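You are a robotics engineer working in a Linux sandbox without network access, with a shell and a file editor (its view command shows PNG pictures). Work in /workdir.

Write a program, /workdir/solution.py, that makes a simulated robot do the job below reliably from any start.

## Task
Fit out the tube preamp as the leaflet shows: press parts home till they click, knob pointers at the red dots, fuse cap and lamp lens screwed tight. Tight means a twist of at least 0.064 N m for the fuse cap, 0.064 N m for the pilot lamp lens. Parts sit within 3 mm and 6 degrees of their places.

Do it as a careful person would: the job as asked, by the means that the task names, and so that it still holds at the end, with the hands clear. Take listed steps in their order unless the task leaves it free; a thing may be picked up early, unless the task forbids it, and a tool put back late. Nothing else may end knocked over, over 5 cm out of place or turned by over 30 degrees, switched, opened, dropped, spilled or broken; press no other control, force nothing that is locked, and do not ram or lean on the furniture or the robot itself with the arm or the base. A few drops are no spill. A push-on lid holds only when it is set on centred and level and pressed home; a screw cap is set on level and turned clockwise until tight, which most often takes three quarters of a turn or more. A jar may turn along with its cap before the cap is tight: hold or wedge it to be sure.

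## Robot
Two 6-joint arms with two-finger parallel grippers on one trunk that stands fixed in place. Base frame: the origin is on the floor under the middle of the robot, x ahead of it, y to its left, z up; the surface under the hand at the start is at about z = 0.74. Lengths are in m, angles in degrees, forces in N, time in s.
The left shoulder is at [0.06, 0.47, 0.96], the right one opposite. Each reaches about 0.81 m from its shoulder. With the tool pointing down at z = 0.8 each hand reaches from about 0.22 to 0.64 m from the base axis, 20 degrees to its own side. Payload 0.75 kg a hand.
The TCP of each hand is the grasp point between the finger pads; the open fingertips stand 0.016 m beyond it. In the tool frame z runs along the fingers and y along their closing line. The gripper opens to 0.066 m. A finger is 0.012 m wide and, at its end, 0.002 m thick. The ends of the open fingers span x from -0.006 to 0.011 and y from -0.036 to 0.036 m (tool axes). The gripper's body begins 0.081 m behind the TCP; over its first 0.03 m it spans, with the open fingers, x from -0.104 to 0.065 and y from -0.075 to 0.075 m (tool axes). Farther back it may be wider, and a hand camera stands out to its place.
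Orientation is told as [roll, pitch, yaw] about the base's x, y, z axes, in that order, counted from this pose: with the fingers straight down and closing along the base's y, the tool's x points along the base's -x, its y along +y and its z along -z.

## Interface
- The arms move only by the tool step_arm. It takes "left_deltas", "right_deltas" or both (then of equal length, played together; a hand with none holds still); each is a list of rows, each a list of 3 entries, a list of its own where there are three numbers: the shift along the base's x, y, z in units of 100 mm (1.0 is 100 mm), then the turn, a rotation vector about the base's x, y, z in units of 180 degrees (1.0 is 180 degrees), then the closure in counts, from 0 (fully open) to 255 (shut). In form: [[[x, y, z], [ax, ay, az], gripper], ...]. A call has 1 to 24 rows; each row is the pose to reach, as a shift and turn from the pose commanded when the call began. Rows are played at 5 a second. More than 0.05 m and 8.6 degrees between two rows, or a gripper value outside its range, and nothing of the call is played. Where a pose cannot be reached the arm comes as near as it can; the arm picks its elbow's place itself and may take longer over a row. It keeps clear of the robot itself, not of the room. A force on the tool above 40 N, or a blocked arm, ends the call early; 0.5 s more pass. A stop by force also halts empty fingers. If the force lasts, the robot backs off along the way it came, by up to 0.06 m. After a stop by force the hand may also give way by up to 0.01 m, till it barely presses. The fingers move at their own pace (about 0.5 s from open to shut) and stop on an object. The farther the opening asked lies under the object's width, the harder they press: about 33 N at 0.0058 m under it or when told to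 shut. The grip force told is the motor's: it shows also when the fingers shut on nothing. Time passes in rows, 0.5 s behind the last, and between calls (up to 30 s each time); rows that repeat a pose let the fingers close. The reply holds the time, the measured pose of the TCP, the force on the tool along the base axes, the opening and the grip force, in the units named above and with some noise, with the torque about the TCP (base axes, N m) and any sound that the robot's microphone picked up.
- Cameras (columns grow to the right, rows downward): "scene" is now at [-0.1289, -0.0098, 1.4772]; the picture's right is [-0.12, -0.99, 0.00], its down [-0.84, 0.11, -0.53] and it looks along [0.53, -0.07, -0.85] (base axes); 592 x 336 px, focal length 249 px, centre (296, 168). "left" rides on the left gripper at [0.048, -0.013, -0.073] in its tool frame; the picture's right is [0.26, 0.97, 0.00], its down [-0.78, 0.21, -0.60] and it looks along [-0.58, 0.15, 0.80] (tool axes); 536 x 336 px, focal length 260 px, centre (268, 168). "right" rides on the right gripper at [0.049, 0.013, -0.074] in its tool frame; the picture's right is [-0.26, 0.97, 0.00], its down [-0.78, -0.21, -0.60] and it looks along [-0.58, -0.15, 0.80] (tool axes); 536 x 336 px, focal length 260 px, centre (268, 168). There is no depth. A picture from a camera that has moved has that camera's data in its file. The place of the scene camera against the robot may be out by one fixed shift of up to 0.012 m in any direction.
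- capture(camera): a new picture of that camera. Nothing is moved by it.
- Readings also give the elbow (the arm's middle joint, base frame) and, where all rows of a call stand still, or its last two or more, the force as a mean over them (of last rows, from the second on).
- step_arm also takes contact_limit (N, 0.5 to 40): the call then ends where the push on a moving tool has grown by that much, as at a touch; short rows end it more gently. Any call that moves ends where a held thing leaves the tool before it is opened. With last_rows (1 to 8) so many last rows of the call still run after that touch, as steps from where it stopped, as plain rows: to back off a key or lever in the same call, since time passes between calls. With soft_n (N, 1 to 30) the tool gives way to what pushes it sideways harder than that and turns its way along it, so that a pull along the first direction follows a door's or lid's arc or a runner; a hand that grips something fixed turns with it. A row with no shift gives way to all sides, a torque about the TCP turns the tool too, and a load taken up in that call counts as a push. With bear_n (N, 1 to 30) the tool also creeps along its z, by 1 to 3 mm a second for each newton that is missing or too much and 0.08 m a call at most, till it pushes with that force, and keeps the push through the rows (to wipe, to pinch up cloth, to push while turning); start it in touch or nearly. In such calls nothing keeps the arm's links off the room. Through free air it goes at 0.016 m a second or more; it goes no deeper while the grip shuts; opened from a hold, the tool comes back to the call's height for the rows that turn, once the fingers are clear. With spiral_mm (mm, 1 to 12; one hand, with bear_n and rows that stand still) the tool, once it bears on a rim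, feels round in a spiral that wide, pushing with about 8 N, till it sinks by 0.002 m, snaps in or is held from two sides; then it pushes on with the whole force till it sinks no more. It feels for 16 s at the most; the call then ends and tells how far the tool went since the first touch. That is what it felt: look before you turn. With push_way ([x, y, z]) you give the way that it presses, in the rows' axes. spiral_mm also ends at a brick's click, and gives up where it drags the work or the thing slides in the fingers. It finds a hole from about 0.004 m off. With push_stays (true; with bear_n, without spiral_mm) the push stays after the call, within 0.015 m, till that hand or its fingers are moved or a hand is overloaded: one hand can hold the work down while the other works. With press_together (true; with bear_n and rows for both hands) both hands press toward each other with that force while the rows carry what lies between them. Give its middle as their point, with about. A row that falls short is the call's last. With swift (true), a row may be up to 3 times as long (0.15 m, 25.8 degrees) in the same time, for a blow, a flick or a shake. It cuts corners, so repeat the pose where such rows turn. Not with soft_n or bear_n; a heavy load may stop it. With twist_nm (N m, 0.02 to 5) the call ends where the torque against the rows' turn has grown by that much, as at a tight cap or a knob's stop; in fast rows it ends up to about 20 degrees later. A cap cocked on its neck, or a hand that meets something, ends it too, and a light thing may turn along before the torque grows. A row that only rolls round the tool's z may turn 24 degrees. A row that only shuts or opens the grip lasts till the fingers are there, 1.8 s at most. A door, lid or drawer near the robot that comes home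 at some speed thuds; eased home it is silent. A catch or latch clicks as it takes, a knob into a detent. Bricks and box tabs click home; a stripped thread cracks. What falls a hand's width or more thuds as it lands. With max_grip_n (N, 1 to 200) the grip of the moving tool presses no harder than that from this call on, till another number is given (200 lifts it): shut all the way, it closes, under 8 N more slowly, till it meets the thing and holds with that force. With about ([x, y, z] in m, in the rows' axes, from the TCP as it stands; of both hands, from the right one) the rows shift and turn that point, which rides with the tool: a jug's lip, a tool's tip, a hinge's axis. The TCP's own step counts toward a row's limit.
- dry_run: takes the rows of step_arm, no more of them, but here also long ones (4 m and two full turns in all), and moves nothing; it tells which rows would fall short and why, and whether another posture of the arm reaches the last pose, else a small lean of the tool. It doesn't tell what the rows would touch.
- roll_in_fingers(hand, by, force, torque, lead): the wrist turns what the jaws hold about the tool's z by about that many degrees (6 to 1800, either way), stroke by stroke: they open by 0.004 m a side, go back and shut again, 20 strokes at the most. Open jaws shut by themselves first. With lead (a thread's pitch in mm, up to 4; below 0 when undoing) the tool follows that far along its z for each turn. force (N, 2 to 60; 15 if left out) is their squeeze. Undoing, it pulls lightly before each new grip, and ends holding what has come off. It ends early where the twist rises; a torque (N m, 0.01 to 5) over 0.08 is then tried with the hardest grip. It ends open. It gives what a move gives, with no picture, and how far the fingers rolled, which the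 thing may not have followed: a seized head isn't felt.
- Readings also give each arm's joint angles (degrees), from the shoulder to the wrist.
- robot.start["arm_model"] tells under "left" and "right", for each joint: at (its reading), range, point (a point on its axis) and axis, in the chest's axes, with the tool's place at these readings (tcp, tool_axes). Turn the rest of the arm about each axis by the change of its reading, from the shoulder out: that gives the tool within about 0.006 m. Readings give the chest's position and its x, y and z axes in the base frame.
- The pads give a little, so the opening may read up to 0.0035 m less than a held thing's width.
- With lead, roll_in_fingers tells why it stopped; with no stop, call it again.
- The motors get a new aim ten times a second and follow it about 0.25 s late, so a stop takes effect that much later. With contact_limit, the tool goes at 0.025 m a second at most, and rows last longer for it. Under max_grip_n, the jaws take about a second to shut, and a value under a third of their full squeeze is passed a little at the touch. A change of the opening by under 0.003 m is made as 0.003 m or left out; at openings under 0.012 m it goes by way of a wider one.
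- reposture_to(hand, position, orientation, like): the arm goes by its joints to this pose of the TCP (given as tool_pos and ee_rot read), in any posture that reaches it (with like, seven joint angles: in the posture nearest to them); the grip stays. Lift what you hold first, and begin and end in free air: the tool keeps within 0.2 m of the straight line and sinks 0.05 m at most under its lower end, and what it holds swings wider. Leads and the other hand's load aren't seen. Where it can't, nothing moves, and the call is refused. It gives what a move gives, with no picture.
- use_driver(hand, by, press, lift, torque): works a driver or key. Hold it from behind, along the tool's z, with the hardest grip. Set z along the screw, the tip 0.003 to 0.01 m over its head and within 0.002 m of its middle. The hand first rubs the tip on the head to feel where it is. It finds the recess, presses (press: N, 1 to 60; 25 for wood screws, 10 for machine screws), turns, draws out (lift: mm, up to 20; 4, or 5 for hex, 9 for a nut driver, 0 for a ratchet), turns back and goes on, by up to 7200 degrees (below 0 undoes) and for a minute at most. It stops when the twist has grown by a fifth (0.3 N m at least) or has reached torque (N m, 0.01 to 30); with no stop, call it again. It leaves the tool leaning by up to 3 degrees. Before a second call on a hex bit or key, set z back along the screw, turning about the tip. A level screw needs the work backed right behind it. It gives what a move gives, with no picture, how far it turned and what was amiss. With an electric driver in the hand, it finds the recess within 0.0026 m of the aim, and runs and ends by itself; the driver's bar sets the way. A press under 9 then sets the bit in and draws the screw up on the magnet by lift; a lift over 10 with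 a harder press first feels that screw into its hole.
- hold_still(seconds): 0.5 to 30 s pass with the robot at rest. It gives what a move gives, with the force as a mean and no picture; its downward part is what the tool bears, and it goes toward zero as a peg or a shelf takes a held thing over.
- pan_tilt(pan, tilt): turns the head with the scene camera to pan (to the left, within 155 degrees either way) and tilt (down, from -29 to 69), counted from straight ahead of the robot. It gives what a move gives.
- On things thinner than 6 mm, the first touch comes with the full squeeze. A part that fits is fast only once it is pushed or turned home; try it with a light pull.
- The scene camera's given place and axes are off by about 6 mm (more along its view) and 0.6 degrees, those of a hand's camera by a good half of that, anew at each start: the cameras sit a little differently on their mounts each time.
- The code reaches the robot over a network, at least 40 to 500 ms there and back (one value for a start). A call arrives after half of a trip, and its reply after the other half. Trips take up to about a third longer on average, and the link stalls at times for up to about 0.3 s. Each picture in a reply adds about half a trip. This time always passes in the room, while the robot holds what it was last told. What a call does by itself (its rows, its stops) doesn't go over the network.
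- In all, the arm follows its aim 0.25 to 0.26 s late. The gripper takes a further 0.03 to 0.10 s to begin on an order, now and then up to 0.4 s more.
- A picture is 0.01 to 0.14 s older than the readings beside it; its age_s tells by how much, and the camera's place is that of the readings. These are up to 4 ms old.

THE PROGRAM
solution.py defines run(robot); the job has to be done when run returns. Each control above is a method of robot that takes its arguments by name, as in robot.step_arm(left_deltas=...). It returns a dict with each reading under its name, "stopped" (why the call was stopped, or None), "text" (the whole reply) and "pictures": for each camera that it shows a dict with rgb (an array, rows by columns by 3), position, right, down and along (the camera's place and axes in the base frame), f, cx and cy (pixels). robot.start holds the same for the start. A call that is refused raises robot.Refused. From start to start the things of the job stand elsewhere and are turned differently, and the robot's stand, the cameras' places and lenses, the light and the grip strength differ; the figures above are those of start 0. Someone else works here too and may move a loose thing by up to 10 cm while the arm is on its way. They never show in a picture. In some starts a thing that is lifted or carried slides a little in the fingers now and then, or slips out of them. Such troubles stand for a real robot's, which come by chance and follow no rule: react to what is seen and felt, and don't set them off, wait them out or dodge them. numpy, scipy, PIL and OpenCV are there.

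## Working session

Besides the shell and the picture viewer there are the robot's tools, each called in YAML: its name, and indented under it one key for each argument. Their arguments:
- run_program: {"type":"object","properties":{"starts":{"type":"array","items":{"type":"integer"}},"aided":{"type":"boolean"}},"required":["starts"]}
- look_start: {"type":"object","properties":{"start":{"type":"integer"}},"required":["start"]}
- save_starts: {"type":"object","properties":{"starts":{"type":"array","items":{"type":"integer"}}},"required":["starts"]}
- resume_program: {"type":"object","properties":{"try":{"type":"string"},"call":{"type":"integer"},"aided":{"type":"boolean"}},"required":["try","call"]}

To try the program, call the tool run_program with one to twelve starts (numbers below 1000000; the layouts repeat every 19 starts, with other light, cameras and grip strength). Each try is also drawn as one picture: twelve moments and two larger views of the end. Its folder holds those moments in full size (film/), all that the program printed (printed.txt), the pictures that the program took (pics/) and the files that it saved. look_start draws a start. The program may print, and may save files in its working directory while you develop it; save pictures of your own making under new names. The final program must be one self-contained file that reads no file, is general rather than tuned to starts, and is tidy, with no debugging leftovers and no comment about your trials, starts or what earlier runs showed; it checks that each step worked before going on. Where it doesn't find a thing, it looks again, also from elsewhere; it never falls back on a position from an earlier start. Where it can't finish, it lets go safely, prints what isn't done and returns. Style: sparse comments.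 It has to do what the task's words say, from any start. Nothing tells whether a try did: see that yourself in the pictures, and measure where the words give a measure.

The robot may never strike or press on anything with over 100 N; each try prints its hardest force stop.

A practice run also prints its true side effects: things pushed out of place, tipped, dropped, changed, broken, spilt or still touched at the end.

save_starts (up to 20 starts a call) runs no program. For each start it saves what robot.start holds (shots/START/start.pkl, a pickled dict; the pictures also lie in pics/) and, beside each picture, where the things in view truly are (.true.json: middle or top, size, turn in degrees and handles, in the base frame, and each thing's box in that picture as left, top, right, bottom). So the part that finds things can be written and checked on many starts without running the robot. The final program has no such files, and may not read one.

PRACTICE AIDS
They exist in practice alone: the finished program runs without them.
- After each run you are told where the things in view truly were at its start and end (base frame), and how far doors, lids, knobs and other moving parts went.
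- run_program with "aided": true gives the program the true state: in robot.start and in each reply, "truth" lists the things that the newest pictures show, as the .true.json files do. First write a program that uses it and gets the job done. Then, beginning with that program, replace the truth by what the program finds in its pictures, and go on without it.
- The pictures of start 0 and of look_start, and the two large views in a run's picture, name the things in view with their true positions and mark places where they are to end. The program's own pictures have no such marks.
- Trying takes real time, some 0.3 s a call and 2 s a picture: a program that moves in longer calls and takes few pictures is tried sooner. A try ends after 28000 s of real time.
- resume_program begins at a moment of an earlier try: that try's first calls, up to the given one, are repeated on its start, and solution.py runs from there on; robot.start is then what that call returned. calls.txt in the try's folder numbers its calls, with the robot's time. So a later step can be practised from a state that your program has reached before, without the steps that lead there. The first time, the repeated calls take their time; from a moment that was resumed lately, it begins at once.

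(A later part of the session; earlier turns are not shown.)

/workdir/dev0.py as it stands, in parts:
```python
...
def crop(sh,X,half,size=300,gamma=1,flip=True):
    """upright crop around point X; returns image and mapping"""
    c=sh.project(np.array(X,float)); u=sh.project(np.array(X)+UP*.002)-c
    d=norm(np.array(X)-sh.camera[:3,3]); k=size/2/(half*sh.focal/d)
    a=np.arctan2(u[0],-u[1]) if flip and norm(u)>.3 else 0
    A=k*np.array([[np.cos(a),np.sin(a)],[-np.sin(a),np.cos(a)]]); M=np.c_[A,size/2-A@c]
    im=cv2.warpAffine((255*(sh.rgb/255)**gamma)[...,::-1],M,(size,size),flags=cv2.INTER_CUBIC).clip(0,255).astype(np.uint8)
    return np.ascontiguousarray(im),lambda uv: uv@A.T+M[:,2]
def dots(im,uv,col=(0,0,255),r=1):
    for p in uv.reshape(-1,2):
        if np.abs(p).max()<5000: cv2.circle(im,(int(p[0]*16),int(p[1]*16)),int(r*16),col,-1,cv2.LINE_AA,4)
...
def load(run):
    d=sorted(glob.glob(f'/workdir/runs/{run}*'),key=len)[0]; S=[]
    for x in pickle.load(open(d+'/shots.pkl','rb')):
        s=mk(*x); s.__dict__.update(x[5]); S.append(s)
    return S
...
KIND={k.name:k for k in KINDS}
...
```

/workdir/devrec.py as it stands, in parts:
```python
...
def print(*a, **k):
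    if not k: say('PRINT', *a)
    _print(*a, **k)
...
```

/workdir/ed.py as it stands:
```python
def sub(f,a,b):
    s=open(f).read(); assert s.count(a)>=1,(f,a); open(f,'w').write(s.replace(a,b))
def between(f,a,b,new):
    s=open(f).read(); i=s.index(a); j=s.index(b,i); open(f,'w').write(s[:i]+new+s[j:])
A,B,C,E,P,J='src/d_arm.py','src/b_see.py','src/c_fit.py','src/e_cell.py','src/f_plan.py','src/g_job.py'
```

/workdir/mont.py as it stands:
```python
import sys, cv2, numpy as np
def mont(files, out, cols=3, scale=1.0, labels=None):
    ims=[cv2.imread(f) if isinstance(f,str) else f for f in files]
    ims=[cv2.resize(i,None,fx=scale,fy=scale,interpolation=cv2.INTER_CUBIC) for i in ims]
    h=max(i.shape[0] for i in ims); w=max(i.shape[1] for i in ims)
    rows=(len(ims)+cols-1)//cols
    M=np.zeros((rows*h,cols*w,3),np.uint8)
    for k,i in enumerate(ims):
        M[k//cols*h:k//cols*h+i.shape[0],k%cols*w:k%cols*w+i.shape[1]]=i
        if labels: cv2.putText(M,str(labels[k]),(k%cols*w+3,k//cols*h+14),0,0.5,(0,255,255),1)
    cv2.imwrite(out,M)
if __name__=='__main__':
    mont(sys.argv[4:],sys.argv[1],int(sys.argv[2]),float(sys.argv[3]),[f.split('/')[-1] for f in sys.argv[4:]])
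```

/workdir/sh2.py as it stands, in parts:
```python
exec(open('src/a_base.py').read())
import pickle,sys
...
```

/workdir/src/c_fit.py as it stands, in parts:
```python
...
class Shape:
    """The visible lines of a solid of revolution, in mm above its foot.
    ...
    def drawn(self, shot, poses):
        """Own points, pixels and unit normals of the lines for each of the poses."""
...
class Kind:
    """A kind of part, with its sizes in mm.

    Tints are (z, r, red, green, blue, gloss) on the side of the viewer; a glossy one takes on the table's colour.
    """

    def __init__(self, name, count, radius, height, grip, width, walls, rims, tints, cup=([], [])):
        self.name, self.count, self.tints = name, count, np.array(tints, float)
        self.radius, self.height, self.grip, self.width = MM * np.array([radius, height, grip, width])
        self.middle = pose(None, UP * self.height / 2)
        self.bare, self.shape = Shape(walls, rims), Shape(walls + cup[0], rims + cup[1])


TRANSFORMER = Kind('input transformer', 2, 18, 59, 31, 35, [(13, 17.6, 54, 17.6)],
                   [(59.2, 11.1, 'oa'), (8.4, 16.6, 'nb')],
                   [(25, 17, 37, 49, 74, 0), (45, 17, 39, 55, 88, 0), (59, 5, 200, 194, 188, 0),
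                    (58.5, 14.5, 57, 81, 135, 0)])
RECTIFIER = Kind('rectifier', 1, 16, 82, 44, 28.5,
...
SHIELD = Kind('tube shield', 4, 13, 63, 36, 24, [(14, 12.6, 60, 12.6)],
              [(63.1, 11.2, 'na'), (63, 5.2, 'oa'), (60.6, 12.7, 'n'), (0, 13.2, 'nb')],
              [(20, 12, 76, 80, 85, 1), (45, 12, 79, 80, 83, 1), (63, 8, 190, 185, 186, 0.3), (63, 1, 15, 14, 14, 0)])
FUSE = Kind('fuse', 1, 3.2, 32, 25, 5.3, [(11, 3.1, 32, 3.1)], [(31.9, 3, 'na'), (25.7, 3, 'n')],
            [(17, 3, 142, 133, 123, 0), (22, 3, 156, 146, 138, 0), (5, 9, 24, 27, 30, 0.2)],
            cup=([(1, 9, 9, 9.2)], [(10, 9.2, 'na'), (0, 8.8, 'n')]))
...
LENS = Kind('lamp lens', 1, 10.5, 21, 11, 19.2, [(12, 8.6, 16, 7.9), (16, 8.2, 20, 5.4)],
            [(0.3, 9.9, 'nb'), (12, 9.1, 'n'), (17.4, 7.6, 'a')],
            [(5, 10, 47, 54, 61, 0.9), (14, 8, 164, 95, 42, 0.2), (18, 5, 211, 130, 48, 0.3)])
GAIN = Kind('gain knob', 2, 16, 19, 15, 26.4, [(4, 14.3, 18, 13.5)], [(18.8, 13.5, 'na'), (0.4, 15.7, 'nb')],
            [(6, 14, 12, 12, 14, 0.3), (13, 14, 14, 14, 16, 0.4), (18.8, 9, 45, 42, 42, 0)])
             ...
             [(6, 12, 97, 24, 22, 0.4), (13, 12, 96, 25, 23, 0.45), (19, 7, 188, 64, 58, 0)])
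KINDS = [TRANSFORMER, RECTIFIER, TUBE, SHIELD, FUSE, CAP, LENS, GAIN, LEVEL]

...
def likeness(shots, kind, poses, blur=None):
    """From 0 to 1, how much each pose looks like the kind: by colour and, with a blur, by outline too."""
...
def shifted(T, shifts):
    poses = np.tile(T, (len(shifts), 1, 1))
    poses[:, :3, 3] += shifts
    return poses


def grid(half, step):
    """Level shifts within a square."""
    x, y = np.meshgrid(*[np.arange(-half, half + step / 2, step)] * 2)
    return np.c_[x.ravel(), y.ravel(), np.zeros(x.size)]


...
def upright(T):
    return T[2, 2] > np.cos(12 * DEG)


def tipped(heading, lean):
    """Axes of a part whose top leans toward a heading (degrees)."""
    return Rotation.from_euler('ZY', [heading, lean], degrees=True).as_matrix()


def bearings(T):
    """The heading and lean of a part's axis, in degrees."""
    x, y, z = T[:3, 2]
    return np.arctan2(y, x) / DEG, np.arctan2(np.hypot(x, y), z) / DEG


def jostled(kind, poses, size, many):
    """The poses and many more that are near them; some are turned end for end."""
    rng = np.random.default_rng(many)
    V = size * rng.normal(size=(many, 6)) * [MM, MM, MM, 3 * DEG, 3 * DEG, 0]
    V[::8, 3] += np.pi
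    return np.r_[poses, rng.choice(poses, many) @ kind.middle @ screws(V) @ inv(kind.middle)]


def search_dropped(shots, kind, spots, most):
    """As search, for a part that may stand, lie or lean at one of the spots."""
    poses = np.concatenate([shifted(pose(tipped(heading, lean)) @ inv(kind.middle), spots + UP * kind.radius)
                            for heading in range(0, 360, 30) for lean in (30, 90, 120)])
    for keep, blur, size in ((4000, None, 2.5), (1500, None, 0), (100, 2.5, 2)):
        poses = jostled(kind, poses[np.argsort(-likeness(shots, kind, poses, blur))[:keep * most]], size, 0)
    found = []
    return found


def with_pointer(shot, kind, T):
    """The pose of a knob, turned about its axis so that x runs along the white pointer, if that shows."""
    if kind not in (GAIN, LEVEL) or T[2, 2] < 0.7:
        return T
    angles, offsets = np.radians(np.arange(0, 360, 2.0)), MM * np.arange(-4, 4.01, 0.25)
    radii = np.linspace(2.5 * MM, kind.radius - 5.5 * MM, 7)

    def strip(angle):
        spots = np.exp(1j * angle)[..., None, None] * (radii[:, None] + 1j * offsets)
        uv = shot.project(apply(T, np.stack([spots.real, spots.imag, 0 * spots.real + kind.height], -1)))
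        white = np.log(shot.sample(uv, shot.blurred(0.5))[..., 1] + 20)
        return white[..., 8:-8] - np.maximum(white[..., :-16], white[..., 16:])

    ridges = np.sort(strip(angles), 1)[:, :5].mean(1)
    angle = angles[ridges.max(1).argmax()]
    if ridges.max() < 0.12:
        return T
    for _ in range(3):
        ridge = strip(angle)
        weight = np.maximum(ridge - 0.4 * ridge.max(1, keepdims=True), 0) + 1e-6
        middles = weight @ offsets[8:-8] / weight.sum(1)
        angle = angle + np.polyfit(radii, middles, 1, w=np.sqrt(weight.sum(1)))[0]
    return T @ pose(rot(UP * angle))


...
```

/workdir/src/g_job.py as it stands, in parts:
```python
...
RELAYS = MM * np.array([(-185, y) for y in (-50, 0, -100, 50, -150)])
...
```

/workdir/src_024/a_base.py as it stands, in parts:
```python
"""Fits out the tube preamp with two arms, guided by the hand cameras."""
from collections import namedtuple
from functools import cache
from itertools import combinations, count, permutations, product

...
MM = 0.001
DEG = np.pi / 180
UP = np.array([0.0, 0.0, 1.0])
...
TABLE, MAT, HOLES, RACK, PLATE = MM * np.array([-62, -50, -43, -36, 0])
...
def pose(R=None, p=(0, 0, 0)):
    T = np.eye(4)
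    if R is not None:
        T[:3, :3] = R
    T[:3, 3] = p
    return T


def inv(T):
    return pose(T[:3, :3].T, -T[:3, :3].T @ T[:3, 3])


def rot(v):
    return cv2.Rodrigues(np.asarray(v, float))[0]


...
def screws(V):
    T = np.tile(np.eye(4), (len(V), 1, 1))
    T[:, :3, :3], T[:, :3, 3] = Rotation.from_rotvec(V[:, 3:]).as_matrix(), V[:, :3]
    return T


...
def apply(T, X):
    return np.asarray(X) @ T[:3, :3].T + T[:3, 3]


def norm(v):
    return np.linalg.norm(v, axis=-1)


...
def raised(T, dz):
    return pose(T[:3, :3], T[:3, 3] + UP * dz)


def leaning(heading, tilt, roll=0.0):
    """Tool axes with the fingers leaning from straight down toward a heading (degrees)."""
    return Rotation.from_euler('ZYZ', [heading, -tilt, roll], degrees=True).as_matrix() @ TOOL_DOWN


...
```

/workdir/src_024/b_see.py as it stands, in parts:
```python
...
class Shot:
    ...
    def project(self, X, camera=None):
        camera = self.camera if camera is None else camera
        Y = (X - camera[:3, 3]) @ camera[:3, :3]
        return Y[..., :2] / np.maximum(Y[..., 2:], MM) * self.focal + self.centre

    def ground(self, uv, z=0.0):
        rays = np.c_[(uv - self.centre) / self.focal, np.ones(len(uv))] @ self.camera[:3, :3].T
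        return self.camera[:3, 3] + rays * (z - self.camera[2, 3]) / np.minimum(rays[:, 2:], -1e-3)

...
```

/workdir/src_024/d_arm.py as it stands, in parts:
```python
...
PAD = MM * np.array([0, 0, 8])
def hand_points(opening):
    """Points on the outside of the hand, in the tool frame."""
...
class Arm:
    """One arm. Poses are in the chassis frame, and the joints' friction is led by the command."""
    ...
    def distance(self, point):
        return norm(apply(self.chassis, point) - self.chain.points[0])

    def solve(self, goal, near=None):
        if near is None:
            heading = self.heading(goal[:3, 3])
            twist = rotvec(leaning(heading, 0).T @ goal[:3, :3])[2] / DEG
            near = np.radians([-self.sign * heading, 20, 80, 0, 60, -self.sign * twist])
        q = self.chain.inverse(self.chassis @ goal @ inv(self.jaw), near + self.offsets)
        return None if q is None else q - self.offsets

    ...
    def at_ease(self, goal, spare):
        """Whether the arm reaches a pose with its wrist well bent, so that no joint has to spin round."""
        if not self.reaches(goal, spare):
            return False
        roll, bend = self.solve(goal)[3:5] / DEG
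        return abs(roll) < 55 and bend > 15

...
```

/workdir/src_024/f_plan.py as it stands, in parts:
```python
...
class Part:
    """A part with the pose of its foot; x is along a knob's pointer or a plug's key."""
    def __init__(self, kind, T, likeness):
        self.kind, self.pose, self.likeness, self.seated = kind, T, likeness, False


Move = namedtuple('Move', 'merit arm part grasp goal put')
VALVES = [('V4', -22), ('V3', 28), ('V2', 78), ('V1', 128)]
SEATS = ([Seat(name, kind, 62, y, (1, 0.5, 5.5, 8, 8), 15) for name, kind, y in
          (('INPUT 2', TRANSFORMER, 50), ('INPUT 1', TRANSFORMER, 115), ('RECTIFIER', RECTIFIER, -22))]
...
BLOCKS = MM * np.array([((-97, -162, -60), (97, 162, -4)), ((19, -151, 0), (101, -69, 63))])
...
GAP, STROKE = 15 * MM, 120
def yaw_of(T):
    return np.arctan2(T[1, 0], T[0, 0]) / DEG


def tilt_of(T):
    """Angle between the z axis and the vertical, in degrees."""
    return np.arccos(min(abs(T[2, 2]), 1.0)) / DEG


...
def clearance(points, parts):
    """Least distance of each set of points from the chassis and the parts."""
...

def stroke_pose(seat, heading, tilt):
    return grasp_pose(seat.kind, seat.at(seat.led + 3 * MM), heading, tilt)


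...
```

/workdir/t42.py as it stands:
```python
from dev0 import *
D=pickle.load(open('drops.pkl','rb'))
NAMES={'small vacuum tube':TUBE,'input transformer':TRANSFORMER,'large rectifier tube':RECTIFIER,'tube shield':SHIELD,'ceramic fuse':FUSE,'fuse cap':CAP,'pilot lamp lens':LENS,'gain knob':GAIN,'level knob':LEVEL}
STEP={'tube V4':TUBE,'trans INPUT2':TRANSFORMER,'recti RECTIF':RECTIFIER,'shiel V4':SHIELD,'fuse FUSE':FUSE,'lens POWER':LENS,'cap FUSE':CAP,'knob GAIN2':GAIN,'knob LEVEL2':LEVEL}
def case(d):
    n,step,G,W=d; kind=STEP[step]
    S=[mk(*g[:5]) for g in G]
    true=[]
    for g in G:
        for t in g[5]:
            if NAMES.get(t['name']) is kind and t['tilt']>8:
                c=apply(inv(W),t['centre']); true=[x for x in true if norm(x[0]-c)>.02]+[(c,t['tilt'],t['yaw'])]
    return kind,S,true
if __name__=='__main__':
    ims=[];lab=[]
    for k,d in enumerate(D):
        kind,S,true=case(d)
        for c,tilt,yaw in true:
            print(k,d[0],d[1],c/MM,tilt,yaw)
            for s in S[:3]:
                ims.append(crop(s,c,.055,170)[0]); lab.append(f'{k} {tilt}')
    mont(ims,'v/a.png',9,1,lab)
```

View /workdir/v/a.png

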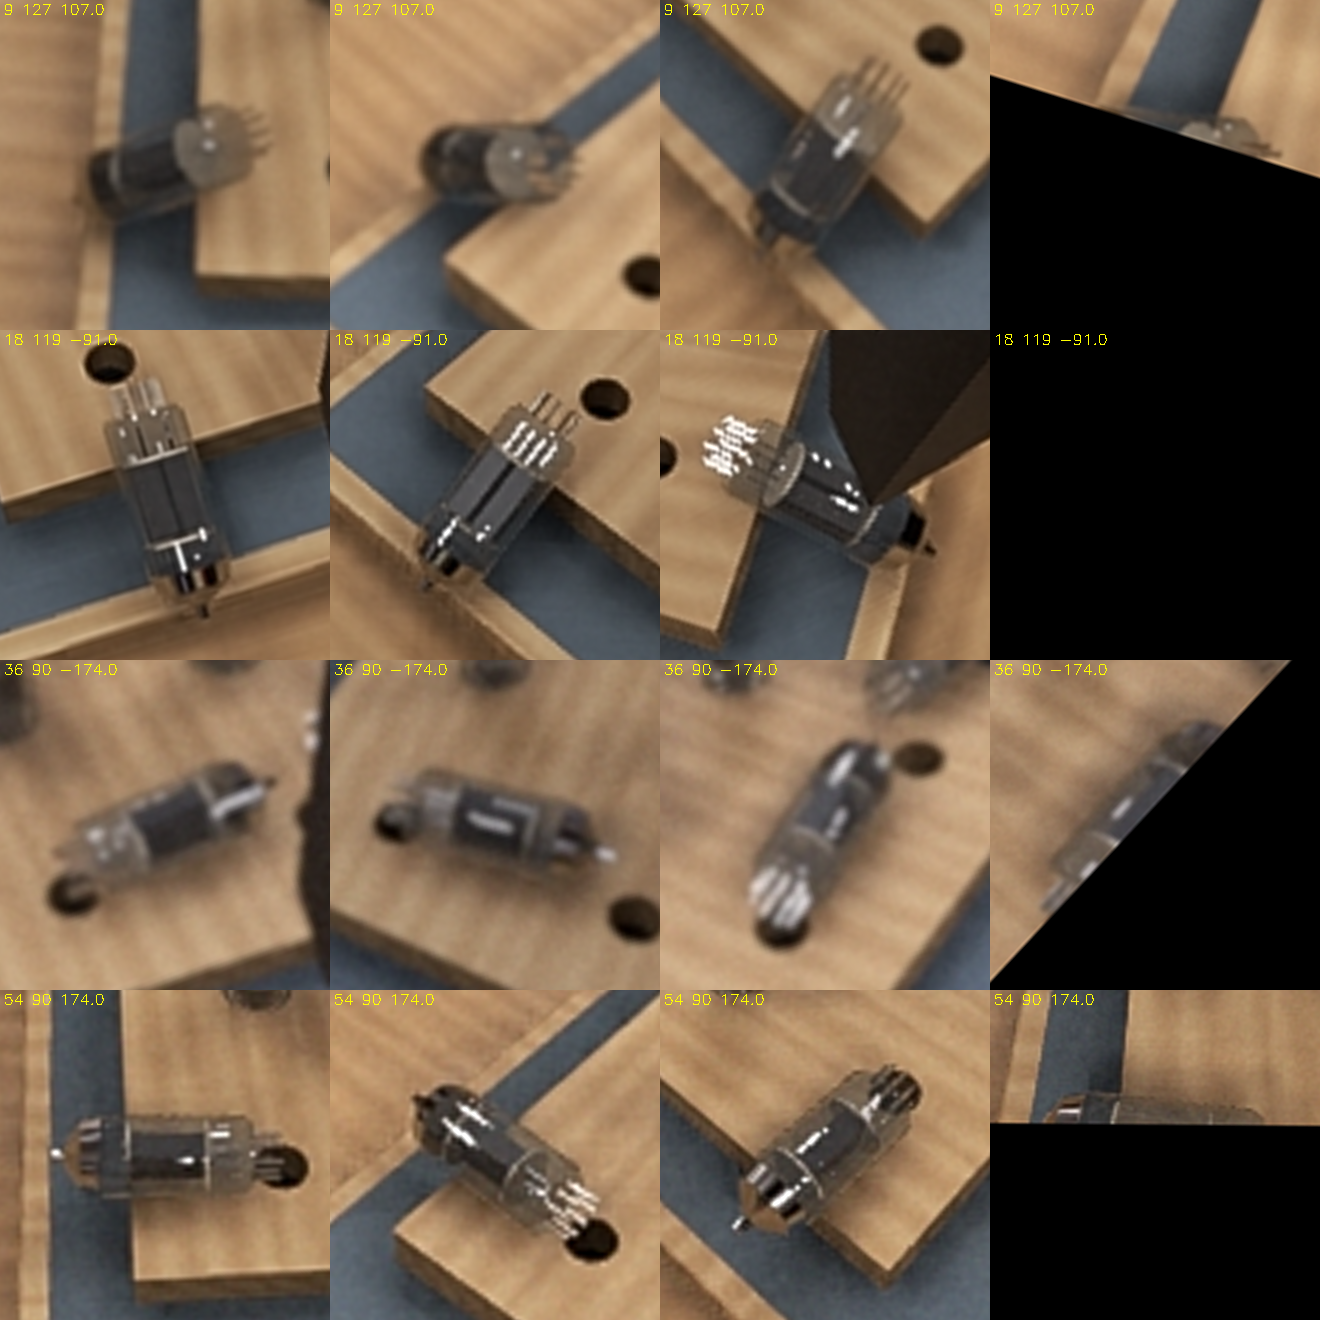

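```bash
cd /workdir && python3 - <<'F'
from ed import *
sub('src/a_base.py',"from collections import namedtuple\n","from collections import namedtuple\nfrom copy import copy\n")
sub(C,'''    """A kind of part, with its sizes in mm.

    Tints are (z, r, red, green, blue, gloss) on the side of the viewer; a glossy one takes on the table's colour.
    """
''','''    """A kind of part, with its sizes in mm.

    Tints are (z, r, red, green, blue, gloss) on the side of the viewer; a glossy one takes on the table's colour.
    """
''')
sub(C,'''        self.bare, self.shape = Shape(walls, rims), Shape(walls + cup[0], rims + cup[1])
''','''        self.bare, self.shape = Shape(walls, rims), Shape(walls + cup[0], rims + cup[1])
        self.fallen = copy(self)

    def lies_as(self, walls, rims, tints):
        """Gives the kind another look for when it has fallen over."""
        self.fallen.shape, self.fallen.tints = Shape(walls, rims), np.array(tints, float)
''')
sub(C,'''KINDS = [TRANSFORMER,''','''TUBE.lies_as([(9, 10.3, 44, 10.3), (20, 6.5, 39, 6.5), (45, 10.3, 50, 8.3)],
             [(8, 10.3, 'n'), (19.5, 8, 'nb'), (40, 8, 'na'), (45, 10.3, 'n')],
             [(13, 2, 80, 70, 60, 0), (25, 4, 48, 46, 46, 0), (34, 4, 48, 46, 46, 0), (48, 7, 52, 46, 43, 0)])
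FUSE.lies_as([(0, 3.1, 32, 3.1)], [(0, 3, 'nb'), (6.3, 3, 'n'), (25.7, 3, 'n'), (32, 3, 'na')],
             [(3, 3, 92, 88, 87, 0), (11, 3, 140, 134, 130, 0), (21, 3, 140, 134, 130, 0), (29, 3, 92, 88, 87, 0)])
KINDS = [TRANSFORMER,''')
between(C,'def jostled(','def with_pointer(','''def jostled(kind, poses, size, many):
    """The poses and many more that are near them; some are turned end for end."""
    rng = np.random.default_rng(many)
    V = size * rng.normal(size=(many, 6)) * [MM, MM, MM, 3 * DEG, 3 * DEG, 0]
    V[::8, 3] += np.pi
    return np.r_[poses, rng.choice(poses, many) @ kind.middle @ screws(V) @ inv(kind.middle)]


def likeliest(shots, kind, poses, blur, keep):
    """The best poses of a fallen part, after their likeness. Lying flat counts for more than leaning."""
    _, lean = bearings(poses.transpose(1, 2, 0))
    scores = likeness(shots, kind.fallen, poses, blur) - 0.004 * np.minimum(abs((lean + 45) % 90 - 45), 20)
    order = np.argsort(-scores)[:keep]
    return scores[order], poses[order]


def search_fallen(shots, kind, spots, most):
    """As search, for a part that lies or leans on one of the spots."""
    poses = np.concatenate([shifted(pose(tipped(heading, lean)) @ inv(kind.middle), spots + UP * kind.radius)
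                            for heading in range(0, 360, 30) for lean in (30, 90, 120)])
    _, poses = likeliest(shots, kind, poses, None, 2500 * most)
    _, poses = likeliest(shots, kind, jostled(kind, poses, 2, 12000 * most), None, 4000 * most)
    _, poses = likeliest(shots, kind, poses, 2.5, None)
    found = []
    while len(found) < most and len(poses):
        near = norm(((poses - poses[0]) @ kind.middle)[:, :3, 3]) < kind.radius + 0.01
        best, poses = poses[near][:20], poses[~near]
        for size, blur in ((3, 2.0), (2, 2.0), (1.2, 1.5), (0.7, 1.2), (0.4, 1.2)):
            scores, best = likeliest(shots, kind, jostled(kind, best, size, 500), blur, 12)
        found.append((scores[0], best[0]))
    return sorted(found, key=lambda entry: -entry[0])


''')
F
cat > t49.py <<'F'
from t42 import *
import time
from multiprocessing import Pool
def draw(S,kind,T):
    ims=[]
    for s in S[:3]:
        im,m=crop(s,apply(T,UP*kind.height/2),.045,200)
        dots(im,m(kind.fallen.shape.drawn(s,T[None])[1]),(0,255,0),.6); dots(im,m(s.project(apply(T,UP*kind.height))),(0,255,255),3); ims.append(im)
    return ims
def job(k):
    cv2.setNumThreads(1)
    kind,S,true=case(D[k]); t=time.time()
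    if not true or k==27: return None
    parts=[Part(KIND[n],T,.6) for n,T,_,_ in D[k][2][-1][7]]
    s=S[0]; middle=np.r_[s.ground(s.centre[None],-.03)[0,:2],0]
    P=[]
    for level in (TABLE,MAT,RACK,PLATE):
        spots=middle+grid(.14,6*MM)
        spots = spots[(np.abs(spots[:, :2]) < BLOCKS[0, 1, :2]).all(1) == (level == PLATE)] + UP * level
        if len(spots): P.append(spots[clearance(spots[:, None] + UP * 0.01, parts) > 8 * MM])
    F=search_fallen(S,kind,np.concatenate(P),8)
    F=[(sc,T) for sc,T in F if clearance((T@kind.middle)[None,:3,3],parts)>.5*kind.radius]
    sc,T=search_fallen(S,kind,true[0][0]-UP*kind.radius+grid(3*MM,3*MM),1)[0]
    return '%2d %-12s l%3d '%(k,D[k][1],true[0][1])+' '.join('%.2f%s'%(sc,'*(%.0f)'%bearings(T)[1] if any(norm((T@kind.middle)[:3,3]-x[0])<.012 for x in true) else '') for sc,T in F[:5])+' %.0fs'%(time.time()-t)+' | oracle %.2f %s l%.0f'%(sc,(((T@kind.middle)[:3,3]-true[0][0])/MM).round(),bearings(T)[1]),draw(S,kind,T),k
if __name__=='__main__':
    R=[r for r in Pool(2).map(job,sorted([k for k in range(len(D)) if k%9 in eval(sys.argv[1])],key=lambda k:(k%9,k)),1) if r]
    for r in R: print(r[0])
    mont([i for r in R for i in r[1]],'v/a.png',6,1,[r[2] for r in R for i in r[1]])
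F
time python3 t49.py 0,4
```

```text
 9 tube V4      l127 0.34 0.33 0.33 0.33 0.31 18s | oracle 0.33 [-6.  4. -4.] l2
18 tube V4      l119 0.33 0.33 0.33 0.31 0.30 17s | oracle 0.30 [-1. -1. -1.] l90
36 tube V4      l 90 0.41*(90) 0.41*(90) 0.41*(90) 0.33 0.33 18s | oracle 0.42 [ 1.  1. -1.] l90
54 tube V4      l 90 0.39*(90) 0.34 0.33 0.33 0.32 18s | oracle 0.39 [ 0. -0.  1.] l90
 4 fuse FUSE    l 32 0.51*(33) 0.37 0.36 0.22 0.20 15s | oracle 0.52 [ 0. -3.  5.] l33
13 fuse FUSE    l 90 0.47*(89) 0.42 0.40 0.39 0.38 14s | oracle 0.47 [-1. -1.  2.] l92
22 fuse FUSE    l130 0.41*(132) 0.39*(35) 0.29 0.24 0.23 14s | oracle 0.41 [-1. -2.  4.] l131
31 fuse FUSE    l128 0.39*(131) 0.38*(43) 0.25 0.22 0.21 15s | oracle 0.39 [ 0. -0.  3.] l47
49 fuse FUSE    l 90 0.48*(90) 0.42*(87) 0.41 0.38 0.31 15s | oracle 0.47 [-0.  0.  2.] l82
58 fuse FUSE    l 90 0.44*(90) 0.36*(117) 0.29 0.29 0.28 15s | oracle 0.44 [0. 0. 2.] l90
real	1m21.887s
user	2m37.918s
sys	0m1.249s
```

View /workdir/v/a.png

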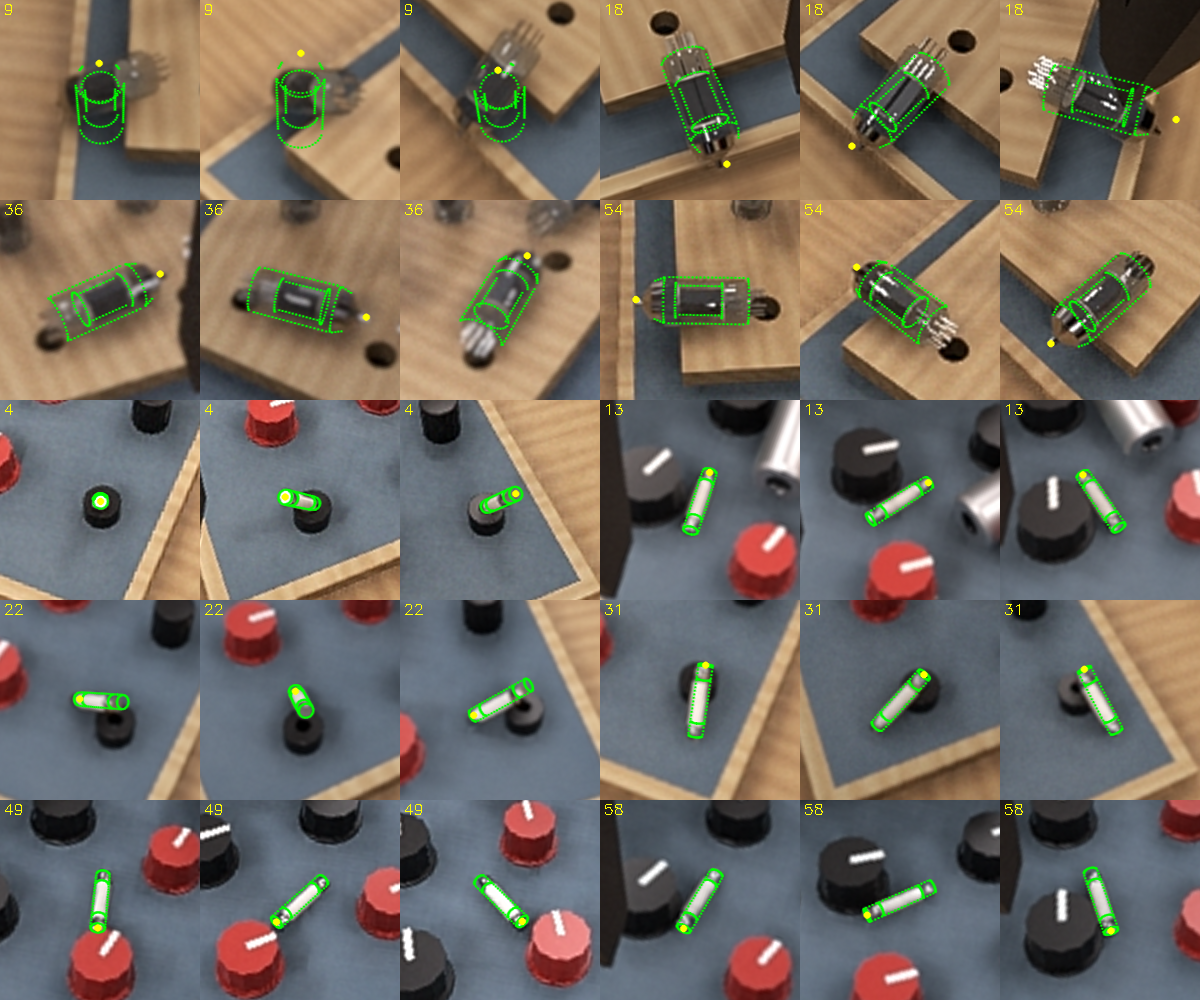

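```bash
cd /workdir && python3 - <<'F'
from ed import *
sub(C,"- 0.004 * np.minimum(abs((lean + 45) % 90 - 45), 20)","- 0.003 * np.minimum(abs(lean - 90), 10)")
F
cat > t50.py <<'F'
from t49 import *
def job(k):
    cv2.setNumThreads(1)
    kind,S,true=case(D[k]); t=time.time()
    if not true or k==27: return None
    parts=[Part(KIND[n],T,.6) for n,T,_,_ in D[k][2][-1][7]]
    s=S[0]; middle=np.r_[s.ground(s.centre[None],-.03)[0,:2],0]
    P=[]
    for level in (TABLE,MAT,RACK,PLATE):
        spots=middle+grid(.14,6*MM)
        spots = spots[(np.abs(spots[:, :2]) < BLOCKS[0, 1, :2]).all(1) == (level == PLATE)] + UP * level
        if len(spots): P.append(spots[clearance(spots[:, None] + UP * 0.01, parts) > 8 * MM])
    F=search_fallen(S,kind,np.concatenate(P),8)
    F=[(sc,T) for sc,T in F if clearance((T@kind.middle)[None,:3,3],parts)>.5*kind.radius]
    F+=search_fallen(S,kind,true[0][0]-UP*kind.radius+grid(3*MM,3*MM),1)
    out=[]
    for sc,T in F:
        near=likeness(S,kind.fallen,T@screws(np.c_[np.zeros((4,2)),np.array([-1,-.5,.5,1])*kind.height,np.zeros((4,3))]),1.2)
        out.append('%.2f/%.2f%s'%(sc,sc-near.mean(),'*(%.0f)'%bearings(T)[1] if any(norm((T@kind.middle)[:3,3]-x[0])<.012 for x in true) else ''))
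    return '%2d %-12s l%3d '%(k,D[k][1],true[0][1])+' '.join(out),[draw(S,kind,T)[0] for sc,T in (F*3)[:5]+F[-1:]],k
R=[r for r in Pool(2).map(job,sorted([k for k in range(len(D)) if k%9 in eval(sys.argv[1])],key=lambda k:(k%9,k)),1) if r]
for r in R: print(r[0])
mont([i for r in R for i in r[1]],'v/a.png',6,1,[r[2] for r in R for i in r[1]])
F
time python3 t50.py 0,3
```

```text
 9 tube V4      l127 0.34/0.15 0.34/0.15 0.33/0.04 0.33/0.05 0.32/0.12*(28) 0.32/0.04 0.30/0.01 0.29/0.11 0.33/0.24*(10)
18 tube V4      l119 0.34/0.16 0.33/0.18 0.33/0.17 0.33/0.19 0.32/0.14 0.31/0.16 0.31/0.06 0.28/0.07 0.32/0.05*(32)
36 tube V4      l 90 0.41/0.30*(89) 0.41/0.27*(90) 0.41/0.28*(89) 0.33/0.22 0.33/0.10 0.32/0.15 0.31/0.06 0.28/0.12 0.42/0.28*(89)
54 tube V4      l 90 0.40/0.28*(44) 0.35/0.16 0.34/0.16 0.33/0.16 0.33/0.03 0.33/0.05 0.32/0.02 0.29/0.17 0.40/0.25*(47)
12 shiel V4     l 90 0.45/0.32 0.43/0.07 0.43/0.35 0.35/0.17 0.34/0.17 0.31/0.11 0.40/0.33*(90)
30 shiel V4     l 90 0.49/0.36*(90) 0.44/0.33*(108) 0.41/0.26 0.39/0.05 0.37/0.25 0.36/0.07 0.49/0.36*(89)
real	0m55.284s
user	1m44.796s
sys	0m0.925s
```

View /workdir/v/a.png

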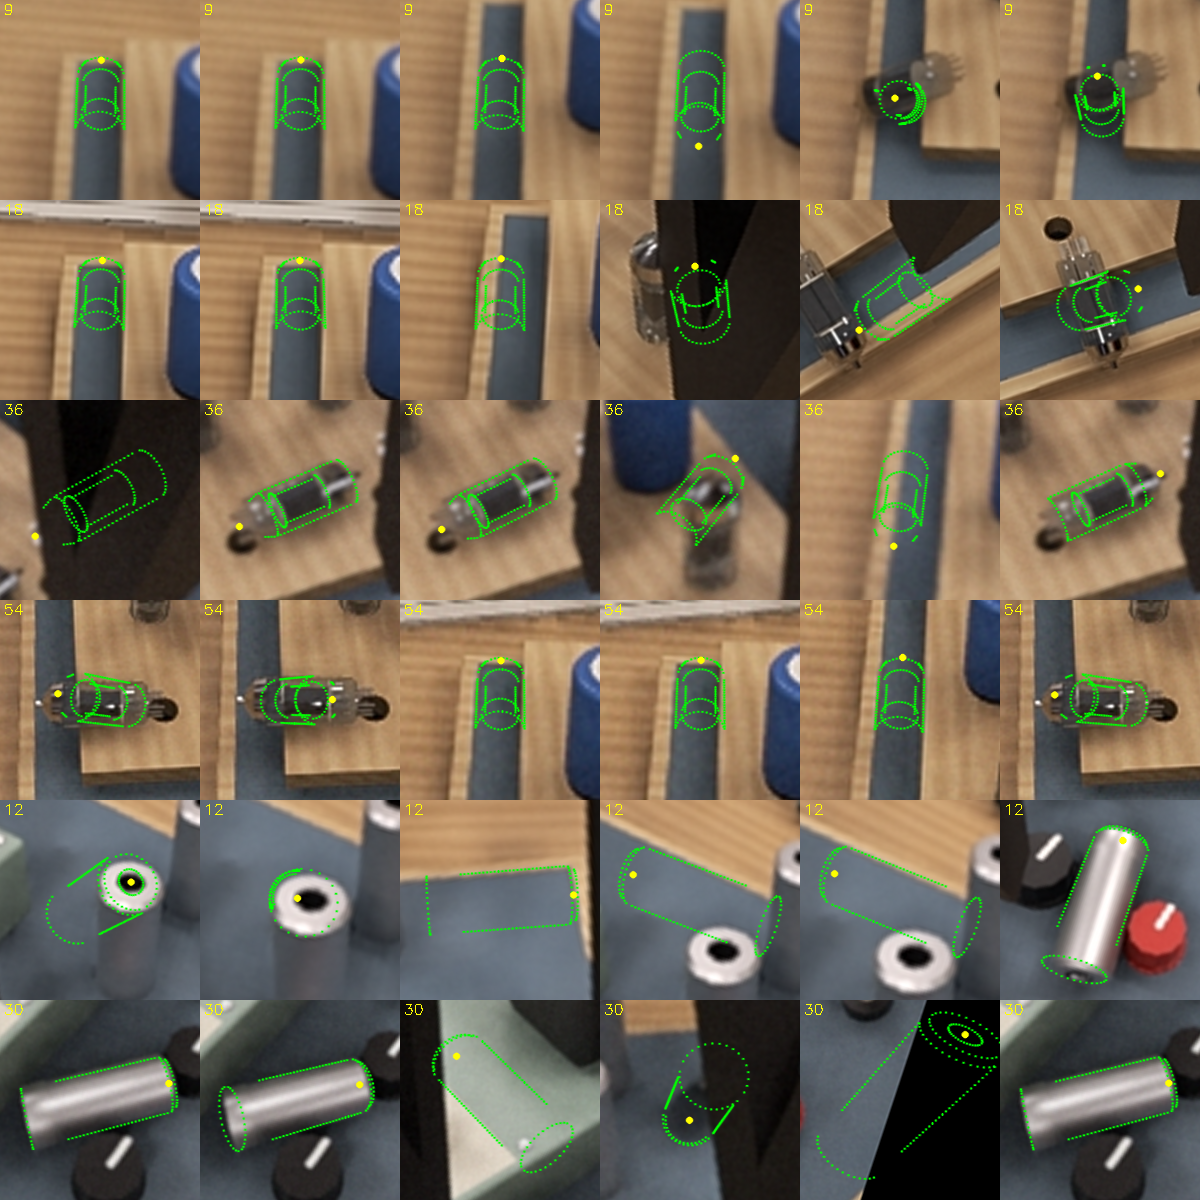

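```bash
cd /workdir && python3 - <<'F'
from ed import *
sub(C,"""    scores = likeness(shots, kind.fallen, poses, blur) - 0.003 * np.minimum(abs(lean - 90), 10)
""","""    scores = likeness(shots, kind.fallen, poses, blur) - np.interp(lean, (70, 90, 100), (0.06, 0, 0.03))
""")
sub(P,'''        self.kind, self.pose, self.likeness, self.seated = kind, T, likeness, False
''','''        self.kind, self.pose, self.likeness, self.seated = kind, T, likeness, False

    @property
    def looks(self):
        return self.kind if upright(self.pose) else self.kind.fallen
''')
sub(P,'''def stroke_pose(''','''def plan_righting(arm, part, goals, others, setbacks):
    """The best way to take a fallen part, with the jaws level, and put it at one of the goals; or None."""
    kind, (heading, lean), opening = part.kind, bearings(part.pose), part.kind.width + GAP
    pad = apply(part.pose, UP * kind.grip) + UP * max(0.0, 12.5 * MM - kind.radius)
    unspun, hand = pose(tipped(heading, lean), part.pose[:3, 3]), hand_points(opening)
    body, rng, moves = hand[hand[:, 2] < -0.04], np.random.default_rng(setbacks), []

    def room(T):
        floor = TABLE if T[0, 3] < -0.13 and abs(T[1, 3]) < 0.16 else RACK
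        if tilt_of(T) > 52 or T[2, 2] > 0 or apply(T, body)[:, 2].min() < floor + 4 * MM:
            return -1000
        return min(clearance(apply(T, hand), others) / MM, 10) - 0.08 * tilt_of(T)

    for tilt, roll in product(range(-24, 49, 6), (0, 180)):
        grasp = pose(leaning(heading + 180, tilt, roll), pad) @ pose(None, -PAD)
        for goal in goals if room(grasp) > -8 else ():
            put = goal @ inv(unspun) @ grasp
            merit = room(grasp) + room(put) + min(setbacks, 2.5) * rng.random()
            moves.append(Move(merit - 0.02 * abs(yaw_of(put @ TOOL_TURN) - arm.heading(put[:3, 3])), arm, part, grasp, goal, put))
    return next((move for move in sorted(moves, key=lambda move: -move.merit) if move.merit > -100 and
                 all(arm.at_ease(T, 15) and arm.at_ease(raised(T, 0.07), 0) for T in (move.grasp, move.put))), None)


def stroke_pose(''')
sub(P,"moves.append(Move(merit - 0.02 * abs(yaw_of(put @ TOOL_TURN) - arm.heading(put[:3, 3])), arm, part, grasp, goal, put))","moves.append(Move(merit, arm, part, grasp, goal, put))")
F
cat > t51.py <<'F'
from dev0 import *
import time
st=pickle.load(open('shots/1/start.pkl','rb'))
class R: start=st
W=pose(None,(.525,.053,.802))
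arms=[Arm(R,s,W) for s in ('left','right')]
for kind in (SHIELD,GAIN,LENS,TRANSFORMER,FUSE):
  for arm in arms:
    line=''; t=time.time()
    for h in range(0,360,30):
        T=pose(tipped(arm.heading(np.r_[RELAYS[0],0])+h,90),(*RELAYS[0],TABLE+kind.radius))@inv(kind.middle)
        goals=[pose(rot(UP*turn*DEG),(*spot,TABLE)) for spot in RELAYS for turn in range(0,360,20)]
        m=plan_righting(arm,Part(kind,T,1),goals,[],0)
        line+=' %d:'%h+('%.0f/%.0f%s'%(tilt_of(m.grasp),tilt_of(m.put),'u' if m.grasp[2,0]<0 else 'o') if m else '-')
    print(kind.name,arm.side,line,'%.1fs'%(time.time()-t))
F
python3 t51.py
```

```text
tube shield left  0:- 30:- 60:- 90:- 120:- 150:- 180:- 210:- 240:- 270:42/48u 300:- 330:- 21.4s
tube shield right  0:- 30:- 60:- 90:42/48u 120:- 150:- 180:- 210:- 240:- 270:- 300:- 330:- 22.5s
gain knob left  0:- 30:- 60:- 90:- 120:- 150:- 180:- 210:- 240:- 270:42/48u 300:- 330:- 22.4s
gain knob right  0:- 30:- 60:- 90:42/48u 120:- 150:- 180:- 210:- 240:- 270:- 300:- 330:- 22.5s
lamp lens left  0:- 30:- 60:- 90:- 120:- 150:- 180:- 210:- 240:- 270:42/48o 300:- 330:- 19.2s
lamp lens right  0:- 30:- 60:- 90:42/48o 120:- 150:- 180:- 210:- 240:- 270:- 300:- 330:- 19.6s
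input transformer left  0:- 30:- 60:- 90:- 120:- 150:- 180:- 210:- 240:- 270:42/48u 300:- 330:- 22.9s
input transformer right  0:- 30:- 60:- 90:42/48u 120:- 150:- 180:- 210:- 240:- 270:- 300:- 330:- 21.2s
fuse left  0:- 30:- 60:- 90:- 120:- 150:- 180:- 210:- 240:- 270:42/48u 300:- 330:- 20.3s
fuse right  0:- 30:- 60:- 90:42/48u 120:- 150:- 180:- 210:- 240:- 270:- 300:- 330:- 21.7s
```

```bash
cd /workdir && cat > t52.py <<'F'
from dev0 import *
st=pickle.load(open('shots/1/start.pkl','rb'))
class R: start=st
W=pose(None,(.525,.053,.802))
arm=Arm(R,'left',W)
print(np.degrees(arm.chain.limits))
for spot in RELAYS[[0,3]]:
  p=np.r_[spot,TABLE+.02]; h=arm.heading(p); print(p,arm.distance(p))
  for aside in range(-180,180,30):
    line='%4d '%aside
    for roll in (0,180):
        T=pose(leaning(h+aside,45,roll),p); q=arm.solve(T)
        line+=' %-44s'%('-' if q is None else str(np.degrees(q).round())+(' ok' if arm.at_ease(T,15) and arm.at_ease(raised(T,.07),0) else ''))
    print(line)
F
python3 t52.py
```

```text
[[-174.  174.]
 [-103.   69.]
 [  20.  177.]
 [-174.  174.]
 [-104.  125.]
 [-174.  174.]]
[-0.18 -0.05 -0.04] 0.5651066094110031
-180  -                                            -                                           
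-150  -                                            -                                           
-120  -                                            -                                           
 -90  [  45.   64.   53.   44.   80. -119.] ok     [44. 64. 53. 44. 81. 61.] ok                
 -60  [  45.   50.   82.   60.   52. -116.]        [45. 50. 82. 60. 52. 64.]                   
 -30  [  50.   43.  100.   91.   27. -121.]        [ 50.  43. 100.  91.  27.  58.]             
   0  [ 59.  40. 107.   0. -12.  -0.]              -                                           
  30  [ 69.  43. 100. -91.  27. 121.]              [ 69.  43. 100. -91.  27. -58.]             
  60  [ 74.  50.  82. -60.  52. 116.]              [ 74.  50.  82. -60.  52. -64.]             
  90  [ 74.  64.  53. -44.  80. 119.] ok           [ 74.  64.  53. -44.  81. -61.] ok          
 120  -                                            -                                           
 150  -                                            -                                           
[-0.18  0.05 -0.04] 0.4857833673562733
-180  -                                            -                                           
-150  -                                            -                                           
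-120  [  40.   60.   61.   31.   92. -141.] ok     [40. 60. 61. 31. 93. 39.] ok                
 -90  [  36.   49.   85.   46.   70. -133.] ok     [36. 49. 84. 46. 70. 47.] ok                
 -60  [  35.   41.  105.   68.   48. -132.]        [ 35.  41. 105.  69.  48.  48.]             
 -30  [  41.   35.  120.  111.   30. -146.]        [ 41.  35. 120. 111.  30.  34.]             
   0  [ 53.  32. 126.   0. -24.  -0.]              -                                           
  30  [  64.   35.  120. -111.   30.  146.]        [  64.   35.  120. -111.   30.  -34.]       
  60  [ 70.  41. 105. -68.  48. 132.]              [ 70.  41. 105. -69.  48. -48.]             
  90  [ 70.  49.  85. -46.  70. 133.] ok           [ 70.  49.  85. -46.  70. -47.] ok          
 120  [ 66.  60.  61. -31.  92. 141.] ok           [ 66.  60.  61. -31.  93. -39.] ok          
 150  -                                            -                                           
```

```bash
cd /workdir && python3 - <<'F'
from ed import *
between(P,'def plan_righting(','def stroke_pose(','''def plan_righting(arm, part, goals, others, setbacks):
    """The best way to take a fallen part, with the jaws level, and put it at one of the goals; or None."""
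    kind, (heading, lean), hand = part.kind, bearings(part.pose), hand_points(part.kind.width + GAP)
    pad = apply(part.pose, UP * kind.grip) + UP * max(0.0, 12.5 * MM - kind.radius)
    unspun, rng, moves = pose(tipped(heading, lean), part.pose[:3, 3]), np.random.default_rng(setbacks), []

    def merit(T, least_room):
        floor = TABLE if T[0, 3] < -0.13 and abs(T[1, 3]) < 0.16 else RACK
        if -T[2, 2] < np.cos(52 * DEG) or apply(T, hand[hand[:, 2] < -0.04])[:, 2].min() < floor + 4 * MM:
            return -1000
        room = clearance(apply(T, hand), others) / MM
        fit = room > least_room and arm.at_ease(T, 15) and arm.at_ease(raised(T, 0.07), 0)
        return min(room, 10) - 0.08 * tilt_of(T) + min(setbacks, 2.5) * rng.random() if fit else -1000

    grasps = [pose(leaning(heading + 180, tilt, roll), pad) @ pose(None, -PAD)
              for tilt in range(-24, 49, 6) for roll in (0, 180)]
    for taking, grasp in sorted(((merit(T, -4), T) for T in grasps), key=lambda entry: -entry[0]):
        if taking > -100 and not moves:
            puts = [(goal, goal @ inv(unspun) @ grasp) for goal in goals]
            moves = [Move(merit(put, 1.5), arm, part, grasp, goal, put) for goal, put in puts]
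            moves = [move for move in moves if move.merit > -100]
    return max(moves, key=lambda move: move.merit, default=None)


''')
F
cat > t51.py <<'F'
from dev0 import *
import time
st=pickle.load(open('shots/1/start.pkl','rb'))
class R: start=st
W=pose(None,(.525,.053,.802))
arms=[Arm(R,s,W) for s in ('left','right')]
for kind in (SHIELD,LENS):
 for spot in RELAYS:
  for arm in arms:
    line=''; t=time.time()
    for h in range(50,150,10):
        T=pose(tipped(arm.heading(np.r_[spot,0])-h*arm.sign,90),(*spot,TABLE+kind.radius))@inv(kind.middle)
        goals=[pose(rot(UP*turn*DEG),(*spot,TABLE)) for spot in RELAYS for turn in range(0,360,20)]
        m=plan_righting(arm,Part(kind,T,1),goals,[],0)
        line+=' %d:'%h+('%.0f/%.0f%s'%(tilt_of(m.grasp),tilt_of(m.put),'u' if m.grasp[2,0]<0 else 'o') if m else '-')
    print(kind.name,spot[1],arm.side,line,'%.1fs'%(time.time()-t))
F
python3 t51.py
```

```text
tube shield -0.05 left  50:- 60:- 70:- 80:- 90:42/48u 100:42/48u 110:42/48u 120:- 130:- 140:- 2.6s
tube shield -0.05 right  50:- 60:- 70:- 80:- 90:42/48u 100:42/48u 110:42/48u 120:- 130:- 140:- 2.7s
tube shield 0.0 left  50:- 60:- 70:42/48u 80:42/48u 90:42/48u 100:42/48u 110:42/48u 120:- 130:- 140:- 3.3s
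tube shield 0.0 right  50:- 60:- 70:- 80:- 90:- 100:- 110:42/48u 120:42/48u 130:- 140:- 2.5s
tube shield -0.1 left  50:- 60:- 70:- 80:- 90:- 100:42/48u 110:42/48u 120:42/48u 130:- 140:- 2.7s
tube shield -0.1 right  50:- 60:- 70:42/48u 80:42/48o 90:42/48u 100:42/48u 110:42/48u 120:- 130:- 140:- 2.9s
tube shield 0.05 left  50:42/48u 60:42/48u 70:42/48u 80:42/48u 90:42/48u 100:42/48u 110:- 120:- 130:- 140:- 3.4s
tube shield 0.05 right  50:- 60:- 70:- 80:- 90:- 100:- 110:- 120:42/48u 130:42/48u 140:42/48u 3.1s
tube shield -0.15 left  50:- 60:- 70:- 80:- 90:- 100:- 110:- 120:42/48u 130:42/48u 140:42/48u 3.1s
tube shield -0.15 right  50:42/48u 60:42/48u 70:42/48o 80:42/48u 90:42/48u 100:42/48u 110:- 120:- 130:- 140:- 3.3s
lamp lens -0.05 left  50:- 60:- 70:- 80:- 90:42/48o 100:42/48o 110:42/48o 120:- 130:- 140:- 2.6s
lamp lens -0.05 right  50:- 60:- 70:- 80:- 90:42/48o 100:42/48o 110:42/48o 120:- 130:- 140:- 2.6s
lamp lens 0.0 left  50:- 60:- 70:42/48o 80:42/48o 90:42/48o 100:42/48o 110:42/48o 120:- 130:- 140:- 3.1s
lamp lens 0.0 right  50:- 60:- 70:- 80:- 90:- 100:- 110:42/48o 120:42/48o 130:- 140:- 2.4s
lamp lens -0.1 left  50:- 60:- 70:- 80:- 90:- 100:42/48o 110:42/48o 120:42/48o 130:- 140:- 2.8s
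lamp lens -0.1 right  50:- 60:- 70:42/48o 80:42/48o 90:42/48o 100:42/48o 110:42/48o 120:- 130:- 140:- 3.1s
lamp lens 0.05 left  50:42/48o 60:42/48o 70:42/48o 80:42/48o 90:42/48o 100:42/48o 110:- 120:- 130:- 140:- 3.2s
lamp lens 0.05 right  50:- 60:- 70:- 80:- 90:- 100:- 110:- 120:42/48o 130:42/48o 140:42/48o 3.1s
lamp lens -0.15 left  50:- 60:- 70:- 80:- 90:- 100:- 110:- 120:42/48o 130:42/48o 140:42/48o 3.1s
lamp lens -0.15 right  50:42/48o 60:42/48o 70:42/48o 80:42/48o 90:42/48o 100:42/48o 110:- 120:- 130:- 140:- 3.4s
```

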